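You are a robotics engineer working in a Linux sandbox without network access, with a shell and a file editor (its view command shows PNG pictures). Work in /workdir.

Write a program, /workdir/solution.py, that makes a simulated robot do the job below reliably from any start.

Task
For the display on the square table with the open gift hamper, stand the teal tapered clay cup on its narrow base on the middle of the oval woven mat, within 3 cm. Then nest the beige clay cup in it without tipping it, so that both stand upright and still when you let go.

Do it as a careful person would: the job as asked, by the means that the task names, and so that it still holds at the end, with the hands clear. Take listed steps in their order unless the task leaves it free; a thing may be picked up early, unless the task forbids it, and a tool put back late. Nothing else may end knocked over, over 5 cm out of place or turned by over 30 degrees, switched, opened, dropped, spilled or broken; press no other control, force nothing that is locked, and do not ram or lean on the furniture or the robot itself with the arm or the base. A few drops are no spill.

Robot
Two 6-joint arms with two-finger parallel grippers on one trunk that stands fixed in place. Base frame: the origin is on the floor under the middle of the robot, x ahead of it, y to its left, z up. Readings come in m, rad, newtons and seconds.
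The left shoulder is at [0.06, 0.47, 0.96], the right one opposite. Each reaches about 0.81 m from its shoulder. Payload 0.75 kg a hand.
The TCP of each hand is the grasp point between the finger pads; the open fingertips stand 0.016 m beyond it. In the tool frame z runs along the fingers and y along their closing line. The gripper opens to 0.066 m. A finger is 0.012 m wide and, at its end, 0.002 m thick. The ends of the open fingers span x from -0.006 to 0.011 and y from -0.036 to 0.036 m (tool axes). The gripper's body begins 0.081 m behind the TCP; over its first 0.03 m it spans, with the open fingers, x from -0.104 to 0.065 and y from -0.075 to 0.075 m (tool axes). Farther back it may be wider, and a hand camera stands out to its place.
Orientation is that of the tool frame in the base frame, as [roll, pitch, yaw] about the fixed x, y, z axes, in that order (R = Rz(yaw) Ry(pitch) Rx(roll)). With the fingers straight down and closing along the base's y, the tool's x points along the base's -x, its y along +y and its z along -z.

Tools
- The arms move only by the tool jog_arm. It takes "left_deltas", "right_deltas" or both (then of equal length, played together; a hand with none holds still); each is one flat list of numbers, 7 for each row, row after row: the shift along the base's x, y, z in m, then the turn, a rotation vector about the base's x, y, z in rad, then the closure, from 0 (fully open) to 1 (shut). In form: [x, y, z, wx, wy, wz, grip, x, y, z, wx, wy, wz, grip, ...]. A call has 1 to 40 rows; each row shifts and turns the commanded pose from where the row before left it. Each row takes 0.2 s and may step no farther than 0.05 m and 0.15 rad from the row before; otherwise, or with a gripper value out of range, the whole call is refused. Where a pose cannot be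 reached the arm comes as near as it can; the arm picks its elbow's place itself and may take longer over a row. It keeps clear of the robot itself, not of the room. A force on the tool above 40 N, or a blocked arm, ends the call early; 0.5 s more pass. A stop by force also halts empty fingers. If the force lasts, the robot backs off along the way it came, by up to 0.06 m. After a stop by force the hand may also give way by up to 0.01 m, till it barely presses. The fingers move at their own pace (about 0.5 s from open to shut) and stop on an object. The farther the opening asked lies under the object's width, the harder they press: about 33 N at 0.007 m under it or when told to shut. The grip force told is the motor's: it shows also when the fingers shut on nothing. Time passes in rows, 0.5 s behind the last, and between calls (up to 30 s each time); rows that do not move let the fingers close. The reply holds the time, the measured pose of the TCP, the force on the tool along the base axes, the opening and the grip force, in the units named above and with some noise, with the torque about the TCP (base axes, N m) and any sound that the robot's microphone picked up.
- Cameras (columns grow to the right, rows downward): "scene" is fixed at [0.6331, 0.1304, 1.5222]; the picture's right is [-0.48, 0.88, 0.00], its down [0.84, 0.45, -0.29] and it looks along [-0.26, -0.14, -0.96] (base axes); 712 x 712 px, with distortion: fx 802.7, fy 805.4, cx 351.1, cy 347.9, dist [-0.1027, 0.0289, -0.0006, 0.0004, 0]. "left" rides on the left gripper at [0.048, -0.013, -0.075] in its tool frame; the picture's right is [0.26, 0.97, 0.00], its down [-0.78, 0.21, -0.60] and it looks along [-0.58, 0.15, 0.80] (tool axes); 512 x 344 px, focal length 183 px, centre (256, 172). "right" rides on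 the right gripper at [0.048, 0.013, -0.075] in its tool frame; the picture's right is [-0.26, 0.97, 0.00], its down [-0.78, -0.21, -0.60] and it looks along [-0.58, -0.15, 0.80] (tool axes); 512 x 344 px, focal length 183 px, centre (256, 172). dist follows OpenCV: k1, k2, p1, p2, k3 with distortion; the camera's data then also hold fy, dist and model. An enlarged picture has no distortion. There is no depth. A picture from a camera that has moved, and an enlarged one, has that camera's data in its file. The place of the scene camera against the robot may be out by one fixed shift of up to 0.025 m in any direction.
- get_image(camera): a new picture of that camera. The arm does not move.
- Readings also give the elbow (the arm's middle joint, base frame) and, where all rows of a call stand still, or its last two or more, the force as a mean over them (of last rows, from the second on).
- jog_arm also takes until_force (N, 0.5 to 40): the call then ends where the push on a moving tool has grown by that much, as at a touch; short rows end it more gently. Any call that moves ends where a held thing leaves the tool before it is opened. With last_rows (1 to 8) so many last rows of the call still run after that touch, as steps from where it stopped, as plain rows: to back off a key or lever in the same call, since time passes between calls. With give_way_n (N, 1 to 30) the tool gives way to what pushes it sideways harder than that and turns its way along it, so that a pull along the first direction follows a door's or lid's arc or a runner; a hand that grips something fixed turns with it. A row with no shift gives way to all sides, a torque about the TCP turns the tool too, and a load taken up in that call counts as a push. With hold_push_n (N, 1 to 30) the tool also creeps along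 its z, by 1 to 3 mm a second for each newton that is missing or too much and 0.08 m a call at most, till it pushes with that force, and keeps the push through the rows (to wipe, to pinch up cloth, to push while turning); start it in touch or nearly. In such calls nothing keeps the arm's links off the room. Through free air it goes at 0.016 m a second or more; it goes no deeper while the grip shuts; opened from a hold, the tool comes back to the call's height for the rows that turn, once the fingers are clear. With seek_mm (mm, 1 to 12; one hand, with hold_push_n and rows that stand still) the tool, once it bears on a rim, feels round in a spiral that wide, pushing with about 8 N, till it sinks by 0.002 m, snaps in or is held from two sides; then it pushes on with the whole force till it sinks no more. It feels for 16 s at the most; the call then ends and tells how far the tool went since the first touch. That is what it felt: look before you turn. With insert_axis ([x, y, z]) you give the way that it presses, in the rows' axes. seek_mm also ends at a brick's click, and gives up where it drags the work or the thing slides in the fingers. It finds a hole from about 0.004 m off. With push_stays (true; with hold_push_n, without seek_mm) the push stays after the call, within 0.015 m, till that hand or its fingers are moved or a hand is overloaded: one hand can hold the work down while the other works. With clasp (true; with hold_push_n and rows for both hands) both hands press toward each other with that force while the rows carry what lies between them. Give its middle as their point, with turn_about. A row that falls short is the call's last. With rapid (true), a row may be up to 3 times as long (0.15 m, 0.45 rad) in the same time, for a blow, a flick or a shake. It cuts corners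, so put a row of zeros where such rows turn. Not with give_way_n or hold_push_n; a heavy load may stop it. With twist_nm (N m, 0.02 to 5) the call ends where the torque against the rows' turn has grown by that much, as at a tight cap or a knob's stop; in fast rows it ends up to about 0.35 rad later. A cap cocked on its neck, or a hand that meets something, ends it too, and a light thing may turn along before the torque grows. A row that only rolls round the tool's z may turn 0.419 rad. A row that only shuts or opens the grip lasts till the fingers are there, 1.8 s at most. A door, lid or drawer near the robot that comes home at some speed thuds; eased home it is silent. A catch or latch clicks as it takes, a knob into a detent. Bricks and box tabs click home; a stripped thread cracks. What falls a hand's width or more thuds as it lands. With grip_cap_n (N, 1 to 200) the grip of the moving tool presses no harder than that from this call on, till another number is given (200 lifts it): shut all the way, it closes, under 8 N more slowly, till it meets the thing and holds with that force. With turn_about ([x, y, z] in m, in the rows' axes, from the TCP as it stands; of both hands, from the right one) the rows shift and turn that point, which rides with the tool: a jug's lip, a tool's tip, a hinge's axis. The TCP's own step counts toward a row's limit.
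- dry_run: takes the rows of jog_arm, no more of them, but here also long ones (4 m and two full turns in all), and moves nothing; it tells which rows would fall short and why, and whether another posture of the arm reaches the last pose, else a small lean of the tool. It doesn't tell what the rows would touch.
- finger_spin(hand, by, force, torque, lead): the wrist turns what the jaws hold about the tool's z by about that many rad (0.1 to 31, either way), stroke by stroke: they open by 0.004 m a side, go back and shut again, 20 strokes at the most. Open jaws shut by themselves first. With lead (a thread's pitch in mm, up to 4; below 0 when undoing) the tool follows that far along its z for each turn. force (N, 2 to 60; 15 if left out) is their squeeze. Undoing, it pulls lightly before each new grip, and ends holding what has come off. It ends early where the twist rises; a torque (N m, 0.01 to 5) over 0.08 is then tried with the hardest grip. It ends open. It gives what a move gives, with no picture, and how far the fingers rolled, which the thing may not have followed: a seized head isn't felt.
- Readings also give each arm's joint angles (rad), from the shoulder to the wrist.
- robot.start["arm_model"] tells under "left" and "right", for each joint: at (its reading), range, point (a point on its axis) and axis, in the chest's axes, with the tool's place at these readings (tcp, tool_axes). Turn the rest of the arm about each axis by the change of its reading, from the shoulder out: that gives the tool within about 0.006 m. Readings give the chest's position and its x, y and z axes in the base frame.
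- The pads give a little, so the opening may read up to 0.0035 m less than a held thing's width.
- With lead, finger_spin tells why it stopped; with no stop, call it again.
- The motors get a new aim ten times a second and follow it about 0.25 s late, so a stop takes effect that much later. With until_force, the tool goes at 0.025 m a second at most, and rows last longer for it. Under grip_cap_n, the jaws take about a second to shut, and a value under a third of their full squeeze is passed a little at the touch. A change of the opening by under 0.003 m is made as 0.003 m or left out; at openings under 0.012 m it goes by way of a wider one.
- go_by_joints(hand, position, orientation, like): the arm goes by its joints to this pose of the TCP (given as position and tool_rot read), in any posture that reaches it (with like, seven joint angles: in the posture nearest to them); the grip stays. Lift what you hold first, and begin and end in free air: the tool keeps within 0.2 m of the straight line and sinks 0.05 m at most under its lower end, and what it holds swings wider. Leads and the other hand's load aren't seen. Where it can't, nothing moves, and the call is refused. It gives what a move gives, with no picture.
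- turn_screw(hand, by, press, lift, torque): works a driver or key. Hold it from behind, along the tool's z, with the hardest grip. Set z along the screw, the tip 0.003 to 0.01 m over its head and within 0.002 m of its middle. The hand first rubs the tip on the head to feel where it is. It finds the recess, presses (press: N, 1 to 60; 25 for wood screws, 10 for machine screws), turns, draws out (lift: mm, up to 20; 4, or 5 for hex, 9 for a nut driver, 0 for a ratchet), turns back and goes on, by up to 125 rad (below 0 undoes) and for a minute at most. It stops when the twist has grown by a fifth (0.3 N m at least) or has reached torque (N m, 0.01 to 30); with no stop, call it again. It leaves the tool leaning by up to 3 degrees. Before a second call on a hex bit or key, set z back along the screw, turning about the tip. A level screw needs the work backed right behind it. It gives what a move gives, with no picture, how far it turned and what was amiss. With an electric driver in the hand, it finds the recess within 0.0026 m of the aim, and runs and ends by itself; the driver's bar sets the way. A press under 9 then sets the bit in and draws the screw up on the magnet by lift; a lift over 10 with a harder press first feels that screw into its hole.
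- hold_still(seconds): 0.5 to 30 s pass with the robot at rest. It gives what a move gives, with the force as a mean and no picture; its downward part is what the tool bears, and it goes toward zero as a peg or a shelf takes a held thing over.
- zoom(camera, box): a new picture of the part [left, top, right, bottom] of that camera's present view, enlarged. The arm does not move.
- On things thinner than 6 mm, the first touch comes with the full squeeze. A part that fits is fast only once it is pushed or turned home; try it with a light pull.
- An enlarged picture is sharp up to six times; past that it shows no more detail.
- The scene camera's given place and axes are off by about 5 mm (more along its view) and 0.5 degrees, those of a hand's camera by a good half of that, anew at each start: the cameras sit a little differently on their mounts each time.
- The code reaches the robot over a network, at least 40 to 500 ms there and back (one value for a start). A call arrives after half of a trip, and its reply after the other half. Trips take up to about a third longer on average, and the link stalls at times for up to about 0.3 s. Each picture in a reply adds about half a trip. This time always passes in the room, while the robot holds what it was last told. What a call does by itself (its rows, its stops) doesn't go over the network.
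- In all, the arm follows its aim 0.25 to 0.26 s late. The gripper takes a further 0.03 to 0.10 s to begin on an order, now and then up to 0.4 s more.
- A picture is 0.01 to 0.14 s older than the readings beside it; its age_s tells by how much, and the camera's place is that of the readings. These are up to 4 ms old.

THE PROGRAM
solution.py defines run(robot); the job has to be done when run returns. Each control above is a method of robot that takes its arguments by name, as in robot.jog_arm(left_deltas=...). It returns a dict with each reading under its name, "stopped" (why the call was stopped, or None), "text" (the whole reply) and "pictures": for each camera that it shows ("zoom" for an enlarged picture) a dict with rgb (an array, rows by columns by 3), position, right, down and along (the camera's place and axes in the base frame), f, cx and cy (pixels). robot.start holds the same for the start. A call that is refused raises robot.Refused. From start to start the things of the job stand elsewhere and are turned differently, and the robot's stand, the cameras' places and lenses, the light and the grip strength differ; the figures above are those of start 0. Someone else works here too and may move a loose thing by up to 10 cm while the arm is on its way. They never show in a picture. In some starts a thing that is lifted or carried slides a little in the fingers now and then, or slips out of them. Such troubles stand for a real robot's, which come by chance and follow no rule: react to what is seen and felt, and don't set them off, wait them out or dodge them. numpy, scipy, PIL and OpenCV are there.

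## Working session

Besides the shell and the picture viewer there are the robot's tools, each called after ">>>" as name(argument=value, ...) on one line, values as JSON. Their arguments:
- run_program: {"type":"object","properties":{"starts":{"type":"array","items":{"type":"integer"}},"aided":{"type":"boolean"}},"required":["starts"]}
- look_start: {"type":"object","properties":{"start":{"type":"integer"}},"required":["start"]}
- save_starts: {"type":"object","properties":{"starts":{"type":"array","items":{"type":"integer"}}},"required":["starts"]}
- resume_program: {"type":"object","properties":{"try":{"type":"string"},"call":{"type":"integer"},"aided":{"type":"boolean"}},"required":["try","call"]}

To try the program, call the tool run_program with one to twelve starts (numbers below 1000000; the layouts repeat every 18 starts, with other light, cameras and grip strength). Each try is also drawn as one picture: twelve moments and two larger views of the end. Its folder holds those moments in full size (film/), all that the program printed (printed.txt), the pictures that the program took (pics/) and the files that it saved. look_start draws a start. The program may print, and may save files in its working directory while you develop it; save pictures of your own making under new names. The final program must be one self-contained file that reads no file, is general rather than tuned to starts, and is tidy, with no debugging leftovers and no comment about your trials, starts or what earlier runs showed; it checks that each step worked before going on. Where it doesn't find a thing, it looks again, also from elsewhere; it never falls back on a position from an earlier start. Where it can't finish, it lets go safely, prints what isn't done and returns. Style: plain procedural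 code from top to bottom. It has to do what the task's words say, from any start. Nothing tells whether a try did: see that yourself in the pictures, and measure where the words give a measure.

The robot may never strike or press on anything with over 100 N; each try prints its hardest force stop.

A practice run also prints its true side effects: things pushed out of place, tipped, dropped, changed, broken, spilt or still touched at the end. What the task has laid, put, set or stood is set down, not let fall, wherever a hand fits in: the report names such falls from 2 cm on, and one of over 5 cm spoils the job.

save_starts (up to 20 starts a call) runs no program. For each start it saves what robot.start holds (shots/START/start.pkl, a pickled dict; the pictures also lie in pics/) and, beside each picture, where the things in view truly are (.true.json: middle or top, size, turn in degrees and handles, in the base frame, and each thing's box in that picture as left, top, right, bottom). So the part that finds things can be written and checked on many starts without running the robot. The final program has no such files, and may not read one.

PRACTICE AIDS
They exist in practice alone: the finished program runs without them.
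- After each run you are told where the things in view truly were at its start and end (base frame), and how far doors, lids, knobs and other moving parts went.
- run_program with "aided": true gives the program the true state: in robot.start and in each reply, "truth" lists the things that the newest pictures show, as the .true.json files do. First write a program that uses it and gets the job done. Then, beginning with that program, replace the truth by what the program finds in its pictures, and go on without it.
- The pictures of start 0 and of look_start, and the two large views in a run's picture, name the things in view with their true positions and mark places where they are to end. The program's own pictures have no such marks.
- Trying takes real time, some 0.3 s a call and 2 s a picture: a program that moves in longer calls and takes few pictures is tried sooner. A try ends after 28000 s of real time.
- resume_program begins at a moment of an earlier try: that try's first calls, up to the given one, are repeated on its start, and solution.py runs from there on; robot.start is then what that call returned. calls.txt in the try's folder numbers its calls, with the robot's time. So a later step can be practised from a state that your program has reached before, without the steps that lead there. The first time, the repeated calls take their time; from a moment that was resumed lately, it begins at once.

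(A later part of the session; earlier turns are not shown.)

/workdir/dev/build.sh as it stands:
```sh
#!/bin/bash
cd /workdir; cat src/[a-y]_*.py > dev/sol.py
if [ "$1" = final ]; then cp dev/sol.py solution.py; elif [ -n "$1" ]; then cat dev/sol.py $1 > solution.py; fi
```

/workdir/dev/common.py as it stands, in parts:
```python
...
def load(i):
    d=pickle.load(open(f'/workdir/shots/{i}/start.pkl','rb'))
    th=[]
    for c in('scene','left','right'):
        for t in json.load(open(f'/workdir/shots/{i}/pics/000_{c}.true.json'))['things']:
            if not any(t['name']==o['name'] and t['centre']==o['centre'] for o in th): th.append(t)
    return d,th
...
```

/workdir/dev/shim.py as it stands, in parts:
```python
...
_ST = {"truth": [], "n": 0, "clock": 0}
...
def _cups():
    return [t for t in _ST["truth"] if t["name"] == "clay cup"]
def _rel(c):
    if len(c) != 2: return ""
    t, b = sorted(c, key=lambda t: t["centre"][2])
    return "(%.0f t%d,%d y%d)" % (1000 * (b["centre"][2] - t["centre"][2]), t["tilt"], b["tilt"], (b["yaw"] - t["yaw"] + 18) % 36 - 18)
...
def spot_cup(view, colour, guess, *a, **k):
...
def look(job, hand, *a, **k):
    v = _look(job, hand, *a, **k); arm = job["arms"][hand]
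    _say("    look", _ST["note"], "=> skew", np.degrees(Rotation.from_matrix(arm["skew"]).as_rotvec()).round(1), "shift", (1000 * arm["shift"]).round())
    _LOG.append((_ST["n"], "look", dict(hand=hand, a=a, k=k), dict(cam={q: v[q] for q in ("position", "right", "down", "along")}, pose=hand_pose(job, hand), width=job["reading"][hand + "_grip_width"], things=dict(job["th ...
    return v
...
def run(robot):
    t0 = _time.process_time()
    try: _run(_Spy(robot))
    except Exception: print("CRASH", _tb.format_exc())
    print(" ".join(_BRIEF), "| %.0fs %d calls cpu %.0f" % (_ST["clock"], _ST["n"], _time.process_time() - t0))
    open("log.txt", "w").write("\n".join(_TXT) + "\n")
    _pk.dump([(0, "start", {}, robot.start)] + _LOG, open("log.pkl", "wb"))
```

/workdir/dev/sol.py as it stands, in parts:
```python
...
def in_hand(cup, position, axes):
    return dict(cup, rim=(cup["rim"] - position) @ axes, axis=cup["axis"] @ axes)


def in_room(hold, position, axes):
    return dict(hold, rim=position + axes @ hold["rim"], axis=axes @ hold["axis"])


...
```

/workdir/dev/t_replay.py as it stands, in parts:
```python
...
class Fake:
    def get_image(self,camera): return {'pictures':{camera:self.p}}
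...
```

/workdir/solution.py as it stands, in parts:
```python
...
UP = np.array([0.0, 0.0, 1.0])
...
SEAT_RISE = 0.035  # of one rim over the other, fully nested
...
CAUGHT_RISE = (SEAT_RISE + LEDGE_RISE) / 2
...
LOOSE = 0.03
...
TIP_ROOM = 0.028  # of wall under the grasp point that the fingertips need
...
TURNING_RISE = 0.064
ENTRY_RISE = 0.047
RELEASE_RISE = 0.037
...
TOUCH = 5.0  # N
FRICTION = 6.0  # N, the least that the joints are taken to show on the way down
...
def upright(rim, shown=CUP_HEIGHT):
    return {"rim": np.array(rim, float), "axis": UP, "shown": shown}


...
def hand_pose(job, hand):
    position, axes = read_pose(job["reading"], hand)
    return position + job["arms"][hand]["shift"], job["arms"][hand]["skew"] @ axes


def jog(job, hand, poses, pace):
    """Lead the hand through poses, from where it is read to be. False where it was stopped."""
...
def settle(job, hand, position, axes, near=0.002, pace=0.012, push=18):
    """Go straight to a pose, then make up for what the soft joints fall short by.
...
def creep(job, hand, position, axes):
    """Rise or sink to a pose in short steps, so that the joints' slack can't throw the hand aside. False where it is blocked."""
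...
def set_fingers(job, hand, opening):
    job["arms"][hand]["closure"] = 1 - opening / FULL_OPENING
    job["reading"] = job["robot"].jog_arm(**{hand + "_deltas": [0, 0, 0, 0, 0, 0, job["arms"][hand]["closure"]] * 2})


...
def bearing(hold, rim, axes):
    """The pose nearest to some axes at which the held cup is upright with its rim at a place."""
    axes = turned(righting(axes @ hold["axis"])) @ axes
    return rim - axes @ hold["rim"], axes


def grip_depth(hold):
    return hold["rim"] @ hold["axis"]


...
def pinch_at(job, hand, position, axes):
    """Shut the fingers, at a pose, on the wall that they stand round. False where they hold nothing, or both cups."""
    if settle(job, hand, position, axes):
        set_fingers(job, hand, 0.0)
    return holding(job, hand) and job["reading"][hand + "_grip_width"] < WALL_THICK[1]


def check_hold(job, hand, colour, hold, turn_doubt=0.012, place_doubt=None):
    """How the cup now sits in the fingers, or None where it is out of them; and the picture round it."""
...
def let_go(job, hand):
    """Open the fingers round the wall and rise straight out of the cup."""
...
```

View /workdir/view/z.png

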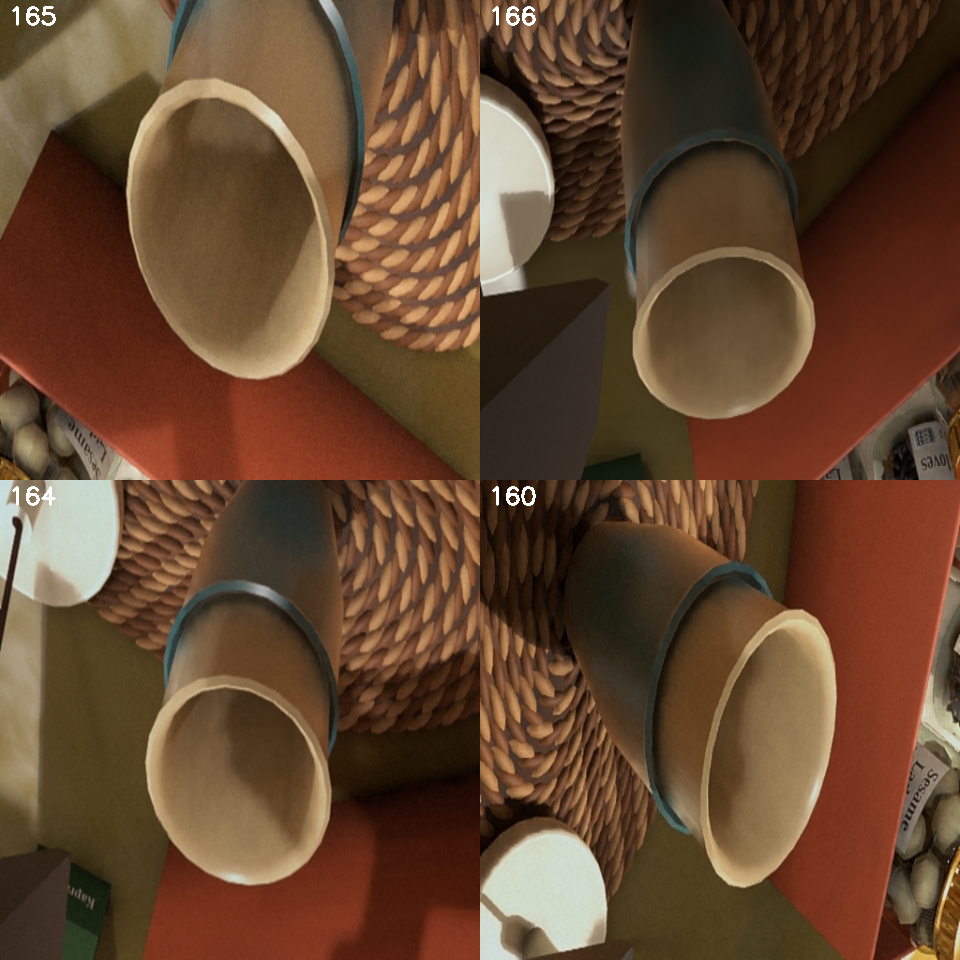

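```bash
cd /workdir/dev && cat > t_lean.py <<'E'
import pickle,glob,numpy as np, sol as S
from multiprocessing import Pool
np.set_printoptions(suppress=True,precision=1,linewidth=220)
def one(f):
    L=pickle.load(open(f,'rb')); out=[]; pose=None; hold=None; last=None; rows=None; under=None; prev=None
    for n,name,k,r in L:
        if name=='jog_arm':
            h='left' if 'left_deltas' in k else 'right'; d=np.reshape(k[h+'_deltas'],(-1,7))
            if d[0,6]==1 and prev is not None:
                err=np.array(r[h+'_position'])-prev[h+'_position']-d[:,:3].sum(0); F=np.array(r[h+'_contact_force']); step=d[:,:3].sum(0)
            prev=r
        if name=='look': pose=r['pose']; hand=k['hand']
        if name=='spot' and k['colour']=='beige' and r:
            if k['a'][0] in('held','slid'): hold=S.in_hand(r,*pose)
            if k['a'][0]=='released' and hold:
                held=S.in_room(hold,*pose); aim=k['guess']['rim']-S.CAUGHT_RISE*S.UP
                out.append(dict(f=f[14:26],n=n,hand=hand,held=held,rel=r,aim=aim,err=err,F=F,axes=pose[1],pos=pose[0],step=step))
    return out
if __name__=='__main__':
    fs=sorted(glob.glob('/workdir/runs/02[0-4]*/log.pkl'))
    with Pool(2) as P: R=sum(P.map(one,fs),[])
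    pickle.dump(R,open('lean.pkl','wb')); print(len(R))
E
timeout 550 python t_lean.py && python - <<'E'
import pickle,numpy as np
np.set_printoptions(suppress=True,precision=1,linewidth=220)
R=pickle.load(open('/workdir/dev/lean.pkl','rb'))
X=[];Y=[]
for r in R:
    rise=1000*(r['rel']['rim']-r['aim'])[2]
    if rise>39.5: continue
    hw=r['held']['rim']-0.0415*r['held']['axis']; rw=r['rel']['rim']-0.0415*r['rel']['axis']
    lean=np.degrees(r['rel']['axis'][:2]); 
    print(r['f'],r['n'],r['hand'][0],'rise %.0f'%rise,'high %.0f'%(1000*(r['held']['rim']-r['aim'])[2]),'lean',lean,'|%.1f|'%np.linalg.norm(lean),'heldlean',np.degrees(r['held']['axis'][:2]),'held-aim',1000*(hw-r['aim'])[:2],'held-rel',1000*(hw-rw)[:2],'F',r['F'])
E
```

```text
176
020_start112 91 r rise 33 high 34 lean [-0.5  0.6] |0.8| heldlean [0.6 0.4] held-aim [-2.5 -2. ] held-rel [-0.9 -1.1] F [-11.9 -16.    6.6]
020_start113 277 l rise 39 high 38 lean [2.2 0.4] |2.2| heldlean [ 0.1 -0.3] held-aim [-1.   1.3] held-rel [-5.   1.9] F [-5.   5.1  6.3]
020_start113 465 l rise 33 high 39 lean [0.8 1.2] |1.4| heldlean [-0.3  0.3] held-aim [ 0.5 -1.5] held-rel [-1.2 -0.3] F [-2.7  5.2  4.2]
020_start114 150 l rise 36 high 38 lean [-1.8 -0.1] |1.8| heldlean [-0.3  0. ] held-aim [1.3 0.3] held-rel [3.4 1.5] F [-1.4  0.3  7.5]
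020_start115 94 r rise 35 high 36 lean [ 0.1 -0.3] |0.4| heldlean [0.4 0.4] held-aim [-0.9 -2.8] held-rel [-0.9 -1.4] F [-15.9 -23.1   7.8]
020_start116 131 r rise 38 high 38 lean [-3.3 -4.7] |5.7| heldlean [-0.5 -0.1] held-aim [ 3.9 -0.2] held-rel [-0.2 -4. ] F [-13.7 -17.8   5.6]
020_start116 167 r rise 34 high 35 lean [-3.5 -6.2] |7.1| heldlean [0.4 0.5] held-aim [-2.6 -1.8] held-rel [-5.5 -7.5] F [-10.2 -13.3   6.9]
020_start116 238 r rise 33 high 40 lean [4.2 3.2] |5.3| heldlean [0.1 0.1] held-aim [-1.2 -0.9] held-rel [-3.4 -3.7] F [-11.3 -15.5   3.2]
020_start117 122 r rise 34 high 39 lean [ 1.1 -1.3] |1.7| heldlean [ 0.1 -0. ] held-aim [ 0.5 -0.3] held-rel [ 0.4 -2.6] F [-10.2 -11.7   5.7]
020_start118 263 r rise 34 high 39 lean [-0.4 -1.3] |1.4| heldlean [0.  0.1] held-aim [0.9 1. ] held-rel [-0.6  2.4] F [-17.7 -26.9   4.9]
020_start119 217 r rise 34 high 43 lean [0.4 0.2] |0.4| heldlean [ 0.1 -0.2] held-aim [-2.6 -0.1] held-rel [-0.7 -0.6] F [ 9.2 15.5  1.4]
020_start120 90 r rise 35 high 38 lean [ 0.8 -2.3] |2.4| heldlean [-0.3 -0.5] held-aim [1.1 1.4] held-rel [-0.3  1.8] F [-13.5 -18.1   6. ]
020_start121 93 r rise 39 high 40 lean [-3.1 -2.7] |4.2| heldlean [-0.3 -0.4] held-aim [2.4 0.9] held-rel [1.3 0.7] F [-14.  -22.2   6.8]
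020_start125 114 r rise 33 high 36 lean [-0.   0.4] |0.4| heldlean [0.1 0.4] held-aim [-1.1 -1.5] held-rel [-0.1 -0.8] F [-11.  -14.    6.6]
020_start129 88 r rise 34 high 36 lean [-1.5 -1. ] |1.8| heldlean [-0.3  0.2] held-aim [ 1.5 -1.7] held-rel [3.7 1.1] F [-7.2  2.4  5.6]
021_start105 167 r rise 35 high 38 lean [ 1.2 -1. ] |1.6| heldlean [-0.1 -0.1] held-aim [-1.7  1.3] held-rel [-0.7 -3.1] F [3.3 4.7 3.3]
021_start109 126 r rise 37 high 39 lean [ 0.2 -0.6] |0.6| heldlean [-0.2 -0.2] held-aim [1.1 0.9] held-rel [-0.3  0.7] F [-11.7 -18.1   6.2]
021_start122 153 r rise 34 high 37 lean [-0.5 -0.8] |1.0| heldlean [-0.1 -0. ] held-aim [1.4 1.2] held-rel [0.5 2.3] F [-12.  -18.8   6.2]
021_start123 139 r rise 35 high 36 lean [0.9 1.3] |1.6| heldlean [-0.1  0.1] held-aim [-0.1 -2.3] held-rel [-3.4 -3.4] F [-2.  -3.2  5. ]
021_start124 215 r rise 38 high 49 lean [0.  0.4] |0.4| heldlean [-0.9 -1.4] held-aim [-4.3 -7.5] held-rel [-5.6 -3.5] F [ 7.6 13.3  0.1]
021_start126 123 r rise 35 high 38 lean [0.6 0.8] |1.0| heldlean [0.4 0.1] held-aim [-2.  -1.6] held-rel [-2.7 -0.8] F [-12.  -20.7   5. ]
021_start127 106 r rise 38 high 46 lean [-1.3 -0.8] |1.5| heldlean [-0.1 -0.1] held-aim [ 0.2 -0.6] held-rel [1.6 2.2] F [ -8.3 -12.3   5.9]
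021_start128 145 r rise 32 high 33 lean [0.3 0. ] |0.3| heldlean [0.4 0.6] held-aim [-2.9 -1.6] held-rel [-3.5 -1.7] F [-4.4 -7.7  0. ]
021_start130 90 r rise 35 high 40 lean [-1.  -4.6] |4.7| heldlean [-0.3 -0.5] held-aim [0.9 2.9] held-rel [0.6 3.8] F [-1.8 -1.5  3.8]
021_start131 103 r rise 38 high 40 lean [-4.2 -4.9] |6.4| heldlean [-0.6 -0.5] held-aim [1.8 3.1] held-rel [2.8 3.1] F [-4.4 -4.5  5.6]
021_start131 167 r rise 37 high 38 lean [-3.3 -3.3] |4.7| heldlean [-0.2  0. ] held-aim [0.9 0.2] held-rel [1.8 1.8] F [-10.  -15.4   7.7]
021_start131 379 l rise 32 high 36 lean [ 0.6 -0. ] |0.6| heldlean [0.2 0. ] held-aim [-0.6  0.3] held-rel [-3.8 -1.2] F [-5.5 10.6  4.9]
021_start34/ 136 r rise 39 high 40 lean [-2.5 -2. ] |3.2| heldlean [-0.5 -0. ] held-aim [1.2 0.3] held-rel [1.6 0.3] F [-3.8 -5.2  5. ]
021_start38/ 145 r rise 34 high 43 lean [ 0.9 -0.7] |1.1| heldlean [-0.6 -0.4] held-aim [-0.5  2.3] held-rel [-1.   2.8] F [-7.1 -9.9  5.1]
022_start132 117 l rise 37 high 36 lean [-4.  -1.9] |4.4| heldlean [-0.1 -0.2] held-aim [2.5 1.7] held-rel [3.7 3.3] F [-12.5  -3.6  20.7]
022_start132 349 l rise 39 high 37 lean [2.1 0.4] |2.1| heldlean [0.1 0. ] held-aim [-1.1  0.2] held-rel [1.8 0.5] F [-9.4 -0.6 10.2]
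022_start132 451 l rise 32 high 38 lean [-0.8  0.3] |0.8| heldlean [-0.3 -0.2] held-aim [ 2.1 -0.7] held-rel [ 3.2 -1.1] F [-2.2 -0.4  6.4]
022_start133 147 r rise 37 high 51 lean [-2.1 -0.9] |2.3| heldlean [-0.7 -0.8] held-aim [1.9 3.4] held-rel [2.9 1.4] F [-19.7 -27.4   4.6]
022_start134 138 r rise 32 high 38 lean [-0.   0.1] |0.1| heldlean [0.1 0. ] held-aim [-1.3  0.3] held-rel [-1.4 -1.2] F [-12.4 -15.7   6.4]
022_start135 245 r rise 33 high 47 lean [0.4 0. ] |0.4| heldlean [-0.2 -0.7] held-aim [-2.6 -3.5] held-rel [-2.6 -3.8] F [-2.9 -4.   2.8]
022_start136 125 r rise 33 high 37 lean [ 0.2 -0.8] |0.8| heldlean [-0.4  0.1] held-aim [-0.5  0.2] held-rel [-1.5  1.7] F [4.6 6.1 2.3]
022_start137 102 r rise 34 high 40 lean [-1.9 -2.4] |3.0| heldlean [-0.3 -0.4] held-aim [0.1 2.5] held-rel [-0.2  1.3] F [-3.7 -6.6  4.8]
022_start138 94 r rise 33 high 34 lean [ 0.5 -0.2] |0.5| heldlean [0.4 0.6] held-aim [-2.8 -2.7] held-rel [-2.  -2.3] F [-13.2 -16.9   6.2]
022_start139 391 r rise 33 high 38 lean [0.  0.1] |0.1| heldlean [ 0.1 -0. ] held-aim [ 0.1 -0.9] held-rel [-1.8  0.6] F [-13.4 -22.4   6.2]
022_start140 120 r rise 35 high 37 lean [-0.2 -0.7] |0.8| heldlean [0.1 0. ] held-aim [-0.4 -1. ] held-rel [-2.5 -0.6] F [ -7.  -11.1   5.7]
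022_start141 123 r rise 32 high 47 lean [0.1 0.3] |0.3| heldlean [0.1 0.1] held-aim [-1.  -1.8] held-rel [-2.  -2.5] F [8.  6.9 2.2]
022_start142 103 r rise 37 high 41 lean [-2.3 -2.1] |3.1| heldlean [-0.6 -0.8] held-aim [-0.3  1.1] held-rel [1.3 0.6] F [3.1 3.5 3.8]
022_start143 258 l rise 35 high 36 lean [ 0.3 -0.3] |0.4| heldlean [ 0.1 -0.2] held-aim [-1.7  0.7] held-rel [-0.2  2.9] F [-2.6  2.   3.7]
023_start144 108 r rise 33 high 34 lean [0.2 0.1] |0.2| heldlean [0.3 0.3] held-aim [-2.3 -1.6] held-rel [-0.6 -1. ] F [-17.2 -19.4   4.4]
023_start145 125 r rise 36 high 44 lean [0.7 0.3] |0.8| heldlean [-0.3 -0.4] held-aim [-1.6 -2.4] held-rel [-1.8 -2.3] F [-4.3 -7.7  2.1]
023_start146 288 r rise 32 high 34 lean [1.5 1. ] |1.8| heldlean [0.1 0.5] held-aim [-1.4 -1.6] held-rel [-5.5 -2.6] F [-13.4 -26.4   5.7]
023_start147 114 r rise 32 high 38 lean [-0.7  0.3] |0.8| heldlean [0.1 0.2] held-aim [0.2 0.3] held-rel [ 0.4 -2.5] F [-2.3 -1.6  5.6]
023_start148 202 r rise 33 high 37 lean [0.4 0.1] |0.4| heldlean [-0.2  0. ] held-aim [ 0.6 -0.6] held-rel [-1.2 -2. ] F [-5.2 -5.5  4.2]
023_start149 117 r rise 34 high 37 lean [0.4 0.8] |1.0| heldlean [ 0.2 -0. ] held-aim [-0.7 -0.9] held-rel [-2.9 -1.9] F [-11.6 -19.2   6.1]
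023_start150 132 l rise 39 high 39 lean [ 0.5 -2.9] |2.9| heldlean [-0.1 -0. ] held-aim [ 2.5 -0.5] held-rel [3.1 3.9] F [-10.9   1.   11.1]
023_start150 186 l rise 34 high 37 lean [-3.2 -0.6] |3.3| heldlean [-1.1  0.2] held-aim [ 4.4 -0.7] held-rel [ 8.2 -0.2] F [ 0.4 -1.2  6.1]
023_start151 98 r rise 37 high 39 lean [ 2.  -2.8] |3.4| heldlean [ 0.  -0.2] held-aim [1.5 1.3] held-rel [ 1.3 -1.3] F [-1.6 -1.5  4.1]
023_start152 136 r rise 33 high 36 lean [-0.2  0.4] |0.5| heldlean [-0.6 -0.2] held-aim [0.9 1.7] held-rel [-1.3 -0.7] F [-11.6 -16.1   4.8]
023_start153 131 r rise 32 high 38 lean [ 0.1 -0.5] |0.6| heldlean [0.1 0.1] held-aim [-1.4 -4. ] held-rel [-3.7 -2.9] F [5.3 8.6 1.6]
023_start157 198 r rise 37 high 39 lean [-1.5 -2.1] |2.6| heldlean [ 0.2 -0.1] held-aim [ 0.3 -0.8] held-rel [1.  2.1] F [-11.5 -18.5   8. ]
024_start159 214 r rise 35 high 38 lean [ 0.6 -0.2] |0.6| heldlean [-0.3 -0.3] held-aim [1.1 1.2] held-rel [ 5.1 -2.5] F [1.9 2.6 4. ]
024_start160 90 r rise 36 high 36 lean [-3.9  2.1] |4.4| heldlean [-0.1 -0. ] held-aim [ 1.7 -0.6] held-rel [4.6 1.2] F [-8.1 -8.2  7.7]
024_start160 149 l rise 37 high 37 lean [1.9 0.6] |2.0| heldlean [ 0.4 -0.5] held-aim [-1.3 -0.2] held-rel [-5.7  1. ] F [-12.1  10.3   5.8]
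024_start161 121 r rise 38 high 38 lean [ 1.7 -3. ] |3.4| heldlean [-0.5 -0.6] held-aim [2.1 1.8] held-rel [-6.5  3.8] F [-16.3 -21.9   7.4]
024_start162 170 r rise 34 high 35 lean [-0.5 -0.6] |0.8| heldlean [0.2 0.1] held-aim [-1.2 -0.6] held-rel [-1.1 -0.2] F [ -8.  -10.8   5.3]
024_start163 380 l rise 34 high 37 lean [-0.3  4.9] |4.9| heldlean [0.  0.4] held-aim [ 1.  -0.8] held-rel [ 0.3 -4.6] F [-8.8  7.3  5.5]
024_start163 413 l rise 33 high 37 lean [0.1 0.7] |0.7| heldlean [-0.3  0.5] held-aim [ 1.9 -1.4] held-rel [ 0.8 -0.4] F [-10.5  10.2   5.9]
024_start164 136 r rise 36 high 37 lean [-0.2  1.2] |1.2| heldlean [ 0.5 -0. ] held-aim [-1.4 -1.6] held-rel [-7.7 -3.2] F [-5.7 -6.8  5.2]
024_start165 93 r rise 37 high 38 lean [ 1.  -3.3] |3.4| heldlean [ 0.  -0.1] held-aim [-0.4  0.2] held-rel [-1.4  3.4] F [-10.6   0.9  11. ]
024_start165 178 r rise 35 high 37 lean [3.8 0.5] |3.9| heldlean [ 0.4 -0.1] held-aim [-3.4  1.1] held-rel [-3.  -0.2] F [-4.7  1.   5.3]
024_start165 232 r rise 36 high 37 lean [ 3.6 -2. ] |4.1| heldlean [-0.5 -0.2] held-aim [2.3 1.4] held-rel [0.1 2.8] F [-9.2  1.8  9.6]
024_start165 286 r rise 36 high 37 lean [ 4.3 -0.4] |4.3| heldlean [ 0.6 -0. ] held-aim [-2.7  0.6] held-rel [-5.8 -0.5] F [-2.   0.3 11.1]
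024_start167 187 r rise 32 high 37 lean [-0.9 -0.6] |1.1| heldlean [-0.2 -0.1] held-aim [1.3 0.3] held-rel [0.2 0.2] F [-12.5 -17.5   4.6]
024_start168 89 l rise 38 high 38 lean [ 1.8 -3.8] |4.2| heldlean [-0.4 -0.3] held-aim [3.1 0.8] held-rel [6.2 5. ] F [-7.2 -0.7 13. ]
024_start168 137 l rise 33 high 36 lean [ 1.5 -0.9] |1.7| heldlean [ 0.6 -0.1] held-aim [-3.6  0.8] held-rel [0.8 0.3] F [2.  0.7 4.8]
024_start169 119 r rise 36 high 44 lean [-1.3 -4.2] |4.4| heldlean [-0.3 -0.4] held-aim [1.6 2. ] held-rel [2.3 1.3] F [-18.3 -29.3   4.2]
024_start169 176 l rise 32 high 37 lean [-0.1 -0.7] |0.7| heldlean [-0.1 -0.1] held-aim [-0.5  0.8] held-rel [-0.4  2.4] F [-2.4  4.6  5.2]
024_start170 132 r rise 32 high 36 lean [0.2 0.5] |0.5| heldlean [0.1 0.6] held-aim [-0.8 -2.5] held-rel [-0.2 -0.9] F [-3.4 -4.4  3.5]
```

```bash
cd /workdir && sed -n 292,358p src/e_job.py; grep -n "spot\|\*\*\|LOWERED" runs/024_start166/log.txt | tail -42 | cut -c1-200
```

```text
        if seen or hold is None:
            break
        cost += level_distance(rims, rims[k]) < 0.025
    return hold, seen


def lower_in(job, hand, hold, teal, axes):
    """Lower the held beige cup into the teal one, whose rim is at a place. The hold, and whether it went in."""
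    settle(job, hand, *bearing(hold, teal + TURNING_RISE * UP, axes), 0.003, push=TOUCH + FRICTION)
    hold, _ = check_hold(job, hand, "beige", hold, 0.005)
    if hold is None:
        return None, False
    creep(job, hand, *bearing(hold, teal + ENTRY_RISE * UP, axes))
    if np.linalg.norm(in_room(hold, *hand_pose(job, hand))["rim"] - teal - ENTRY_RISE * UP) > 0.012:
        return hold, False
    jog(job, hand, [bearing(hold, teal + RELEASE_RISE * UP, axes)], 0.003)
    return hold, True


def seated(rise, axis):
    return rise < CAUGHT_RISE and axis[2] > np.cos(MOST_LEAN)


def release(job, hand, teal):
    """Open the fingers a little. The beige cup where it is then seen to be caught high or to lean, else None."""
    set_fingers(job, hand, LOOSE)
    cup = spot_cup(look(job, hand, 0.005), "beige", upright(teal + CAUGHT_RISE * UP, SEAT_RISE), "released")
    return cup if cup and not seated(cup["rim"][2] - teal[2] - 0.001, cup["axis"]) else None


def fresh_turn(job, hand, hold, teal, axes, tried):
    """The turn of the held cup about the teal one's axis that is least like those tried and that the hand has room for."""
    arm, turns = job["arms"][hand], np.radians(np.arange(-27, 28, 3))
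    all_axes = turned(turns[:, None] * UP) @ axes
    positions = teal + ENTRY_RISE * UP - all_axes @ hold["rim"]
    gap = hand_room(obstacles(job, [teal]), arm, positions, all_axes, LOOSE)
    sameness = np.cos(CUP_SIDES * (turns[:, None] - tried)).max(1)
    return turns[np.argmin(strain(gap, ease(arm, positions, all_axes)) + 4 * sameness + abs(turns - tried[-1]))]


def free_caught(job, hand, cup, hold, height):
    """Take the beige cup again as it was held, ease it up, turn it and let it slide in, till it is seated.

    The open fingers stand round its wall; the teal rim is at the height. A cup that only leans is first
    tried unturned. Each try aims back toward where the teal cup first stood, so that it doesn't wander.
    """
    axes, tried, waists = hand_pose(job, hand)[1], [0.0], []
    while cup and len(tried) < 7:
        waists.append(cup["rim"] - CAUGHT_RISE * cup["axis"])
        now = hand_pose(job, hand)[1]
        teal = np.r_[waists[-1][:2] + (waists[0] - waists[-1])[:2].clip(-0.006, 0.006) / 2, height]
        depth = np.clip(cup["rim"][2] - height, SEAT_RISE, CAUGHT_RISE) - TIP_ROOM
        hold = dict(hold, rim=hold["rim"] + (depth - grip_depth(hold)) * hold["axis"])
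        position = waists[-1] - now @ (hold["rim"] - CAUGHT_RISE * hold["axis"])
        creep(job, hand, position, now)
        if not pinch_at(job, hand, position, now):
            return
        creep(job, hand, *bearing(hold, teal + TURNING_RISE * UP, now))
        fits = cup["rim"][2] < height + CAUGHT_RISE and tried.count(tried[-1]) < 2
        tried.append(tried[-1] if fits else fresh_turn(job, hand, hold, teal, axes, tried))
        hold, _ = lower_in(job, hand, hold, teal, turned(tried[-1] * UP) @ axes)
        cup = hold and release(job, hand, teal)


def put_back(job, hand, colour, hold, plan):
    """Take a held cup back along its way and stand it where it was."""
    here = in_room(hold, *hand_pose(job, hand))["rim"]
129:    spot beige mapping rim [ 0.4786 -0.1488  0.7231] moved [-2.   4.5  7.1] tilt [1.  0.6] val 0.96 seen 1.00 sharp 1.34 tint 0.94
131:    spot teal mapping rim [ 0.4601 -0.0238  0.7231] moved [0.5 0.5 7.1] tilt [-0.2  0.2] val 0.94 seen 1.00 sharp 1.27 tint 0.76
132:  ** S
142:    spot beige standing rim [ 0.48   -0.156   0.7046] moved [-0.9 -0.2  3.6] tilt [-1.2  0.9] val 0.93 seen 0.91 sharp 1.34 tint 0.38
146:    spot beige standing rim [ 0.4788 -0.1576  0.7031] moved [-1.2 -1.5 -1.6] tilt [ 3.3 -2.2] val 0.70 seen 0.82 sharp 1.17 tint 0.50
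150:    spot beige near rim [ 0.4792 -0.1557  0.7024] moved [ 0.4  1.8 -0.7] tilt [-0.9  0.9] val 0.72 seen 0.77 sharp 1.13 tint 0.55
155:    spot beige near rim [ 0.4791 -0.1554  0.7004] moved [-0.1  0.3 -2. ] tilt [-0.6  1.4] val 0.84 seen 0.70 sharp 1.13 tint 0.63
156:  ** beige:r7
163:    spot beige held rim [ 0.4775 -0.1534  0.7286] moved [-2.8  1.6  1.1] tilt [-1.1  0.5] val 0.60 seen 0.52 sharp 0.97 tint 0.69
168:    spot beige held rim [ 0.4895 -0.1248  0.7291] moved [ 0.   0.3 -0.5] tilt [-0.3 -0.2] val 0.62 seen 0.52 sharp 1.06 tint 0.56
173:    spot beige held rim [ 0.4918 -0.1264  0.8134] moved [-0.  -0.2  0.6] tilt [-0.3 -0.3] val 0.61 seen 0.52 sharp 1.07 tint 0.49
178:    spot beige held rim [ 0.4576 -0.0219  0.808 ] moved [ 0.4  0.5 -4.5] tilt [-1.8  1.5] val 0.55 seen 0.54 sharp 0.93 tint 0.69
181:    spot beige held rim [ 0.4578 -0.0218  0.8083] moved [-0.   0.1  0. ] tilt [-1.6  1.6] val 0.67 seen 0.54 sharp 0.93 tint 0.67
185:    spot beige held rim [ 0.472  -0.0159  0.831 ] moved [ 0. -0.  0.] tilt [0.6 0.1] val 0.66 seen 0.54 sharp 0.92 tint 0.64
186:    spot teal under rim [ 0.462 -0.023  0.707] moved [ 0.5  3.4 -0. ] tilt [0. 0.] val 0.40 seen 0.61 sharp 0.89 tint 0.81
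194:    spot beige held rim [ 0.4631 -0.0216  0.7734] moved [0.7 0.1 0.9] tilt [ 0.5 -1. ] val 0.60 seen 0.52 sharp 0.73 tint 0.83
200:    LOWERED aim [ 0.462 -0.023  0.707] high 46.9
201:  ** in47
205:    spot beige released rim [ 0.4617 -0.0214  0.752 ] moved [-0.2  1.6  5.6] tilt [ 3.5 -5. ] val 0.50 seen 0.71 sharp 1.04 tint 0.79
206:  ** rel45/6°
229:    spot beige held rim [ 0.4639 -0.0201  0.7657] moved [ 0.4  0.5 -1.5] tilt [-1.2  1.2] val 0.57 seen 0.52 sharp 0.74 tint 0.76
235:    LOWERED aim [ 0.4652 -0.019   0.707 ] high 41.8
236:  ** in42
240:    spot beige released rim [ 0.4636 -0.0204  0.7472] moved [-1.6 -1.4  0.7] tilt [ 2.1 -3. ] val 0.53 seen 0.70 sharp 0.98 tint 0.77
241:  ** rel40/4°
248:    spot beige mapping rim [ 0.4669 -0.0197  0.7595] moved [-7.7  4.5 43.5] tilt [ 0.3 -2.2] val 0.81 seen 1.00 sharp 1.32 tint 0.94
253:  ** S
259:    spot beige nested rim [ 0.4592 -0.028   0.7546] moved [-8.9 -6.1  8.1] tilt [ 2.4 -3.8] val 1.24 seen 1.00 sharp 1.46 tint 0.43
260:  ** rise 38.5/4.5°
266:    spot beige nested rim [ 0.4588 -0.0211  0.757 ] moved [-9.4  0.8 10.5] tilt [ 3.1 -3.7] val 1.14 seen 1.00 sharp 1.42 tint 0.78
267:  ** rise 39.0/4.8°
282:    spot beige standing rim [ 0.4624 -0.0216  0.7526] moved [-5.7  0.2  6.9] tilt [ 3.6 -1.7] val 0.96 seen 1.00 sharp 1.24 tint 0.77
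286:    spot beige standing rim [ 0.4605 -0.019   0.7507] moved [-1.9  2.7 -1.9] tilt [ 3.5 -4. ] val 1.03 seen 1.00 sharp 1.29 tint 0.79
290:    spot beige near rim [ 0.4596 -0.021   0.7524] moved [-0.9 -2.1  1.7] tilt [ 3.3 -3.2] val 0.91 seen 0.82 sharp 1.26 tint 0.72
296:    spot beige near rim [ 0.4601 -0.017   0.7486] moved [ 0.5  4.  -3.8] tilt [ 1.4 -1. ] val 0.52 seen 0.75 sharp 0.97 tint 0.54
297:  ** beige:l28 lost
304:    spot beige mapping rim [ 0.4669 -0.0198  0.7594] moved [-7.7  4.5 43.4] tilt [ 0.3 -2.1] val 0.81 seen 1.00 sharp 1.31 tint 0.94
309:  ** S
315:    spot beige nested rim [ 0.4586 -0.0279  0.7551] moved [-9.6 -6.   8.6] tilt [ 2.3 -3.9] val 1.25 seen 1.00 sharp 1.47 tint 0.43
316:  ** rise 38.5/4.5°
322:    spot beige nested rim [ 0.4592 -0.0227  0.7567] moved [-8.9 -0.8 10.2] tilt [ 2.8 -3.5] val 1.15 seen 1.00 sharp 1.45 tint 0.79
323:  ** rise 39.5/4.5°
```

```bash
cd /workdir && cp dev/shim.py dev/shim_x.py && cat >> dev/shim_x.py <<'E'

_free = free_caught
class _End(Exception): pass
def free_caught(job, hand, cup, hold, height):
    _free(job, hand, cup, hold, height)
    teal = _ST["teal"]; out = []
    def see():
        c = spot_cup(look(job, hand, 0.005), "beige", upright(teal + CAUGHT_RISE * UP, SEAT_RISE), "released")
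        return c, _rel(_cups())
    cup, t = see(); first = None
    for i in range(12):
        if cup is None: break
        var = (37, 46, 42)[i % 3]
        waist = cup["rim"] - CAUGHT_RISE * cup["axis"]
        first = waist if first is None else first
        now = hand_pose(job, hand)[1]
        teal = np.r_[waist[:2] + (first - waist)[:2].clip(-0.006, 0.006) / 2, height]
        depth = np.clip(cup["rim"][2] - height, SEAT_RISE, CAUGHT_RISE) - TIP_ROOM
        hold = dict(hold, rim=hold["rim"] + (depth - grip_depth(hold)) * hold["axis"])
        position = waist - now @ (hold["rim"] - CAUGHT_RISE * hold["axis"])
        creep(job, hand, position, now)
        if not pinch_at(job, hand, position, now): break
        creep(job, hand, *bearing(hold, teal + TURNING_RISE * UP, now))
        settle(job, hand, *bearing(hold, teal + TURNING_RISE * UP, now), 0.003, push=TOUCH + FRICTION)
        hold, _ = check_hold(job, hand, "beige", hold, 0.005)
        if hold is None: break
        creep(job, hand, *bearing(hold, teal + (ENTRY_RISE if var == 37 else var / 1000) * UP, now))
        if var == 37: jog(job, hand, [bearing(hold, teal + RELEASE_RISE * UP, now)], 0.003)
        high = 1000 * (in_room(hold, *hand_pose(job, hand))["rim"] - teal)[2]
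        job["robot"].get_image(camera=hand); t0 = _rel(_cups())
        set_fingers(job, hand, LOOSE)
        cup, t = see()
        out.append("%d: h%.0f %s -> %s seen %s" % (var, high, t0, t, cup and "%.0f/%.1f" % (1000 * (cup["rim"][2] - height), np.degrees(np.arccos(cup["axis"][2])))))
    print("\n".join(out))
    let_go(job, hand)
    raise _End()
E
sed -i 's/    except Exception: print("CRASH"/    except Exception as e: print("CRASH" if type(e).__name__ != "_End" else "", _tb.format_exc() if type(e).__name__ != "_End" else "") #/' dev/shim_x.py && bash dev/build.sh dev/shim_x.py && python -c "import ast;ast.parse(open('solution.py').read())" && grep -n CRASH solution.py
```

```text
1455:    except Exception as e: print("CRASH" if type(e).__name__ != "_End" else "", _tb.format_exc() if type(e).__name__ != "_End" else "") #, _tb.format_exc())
```

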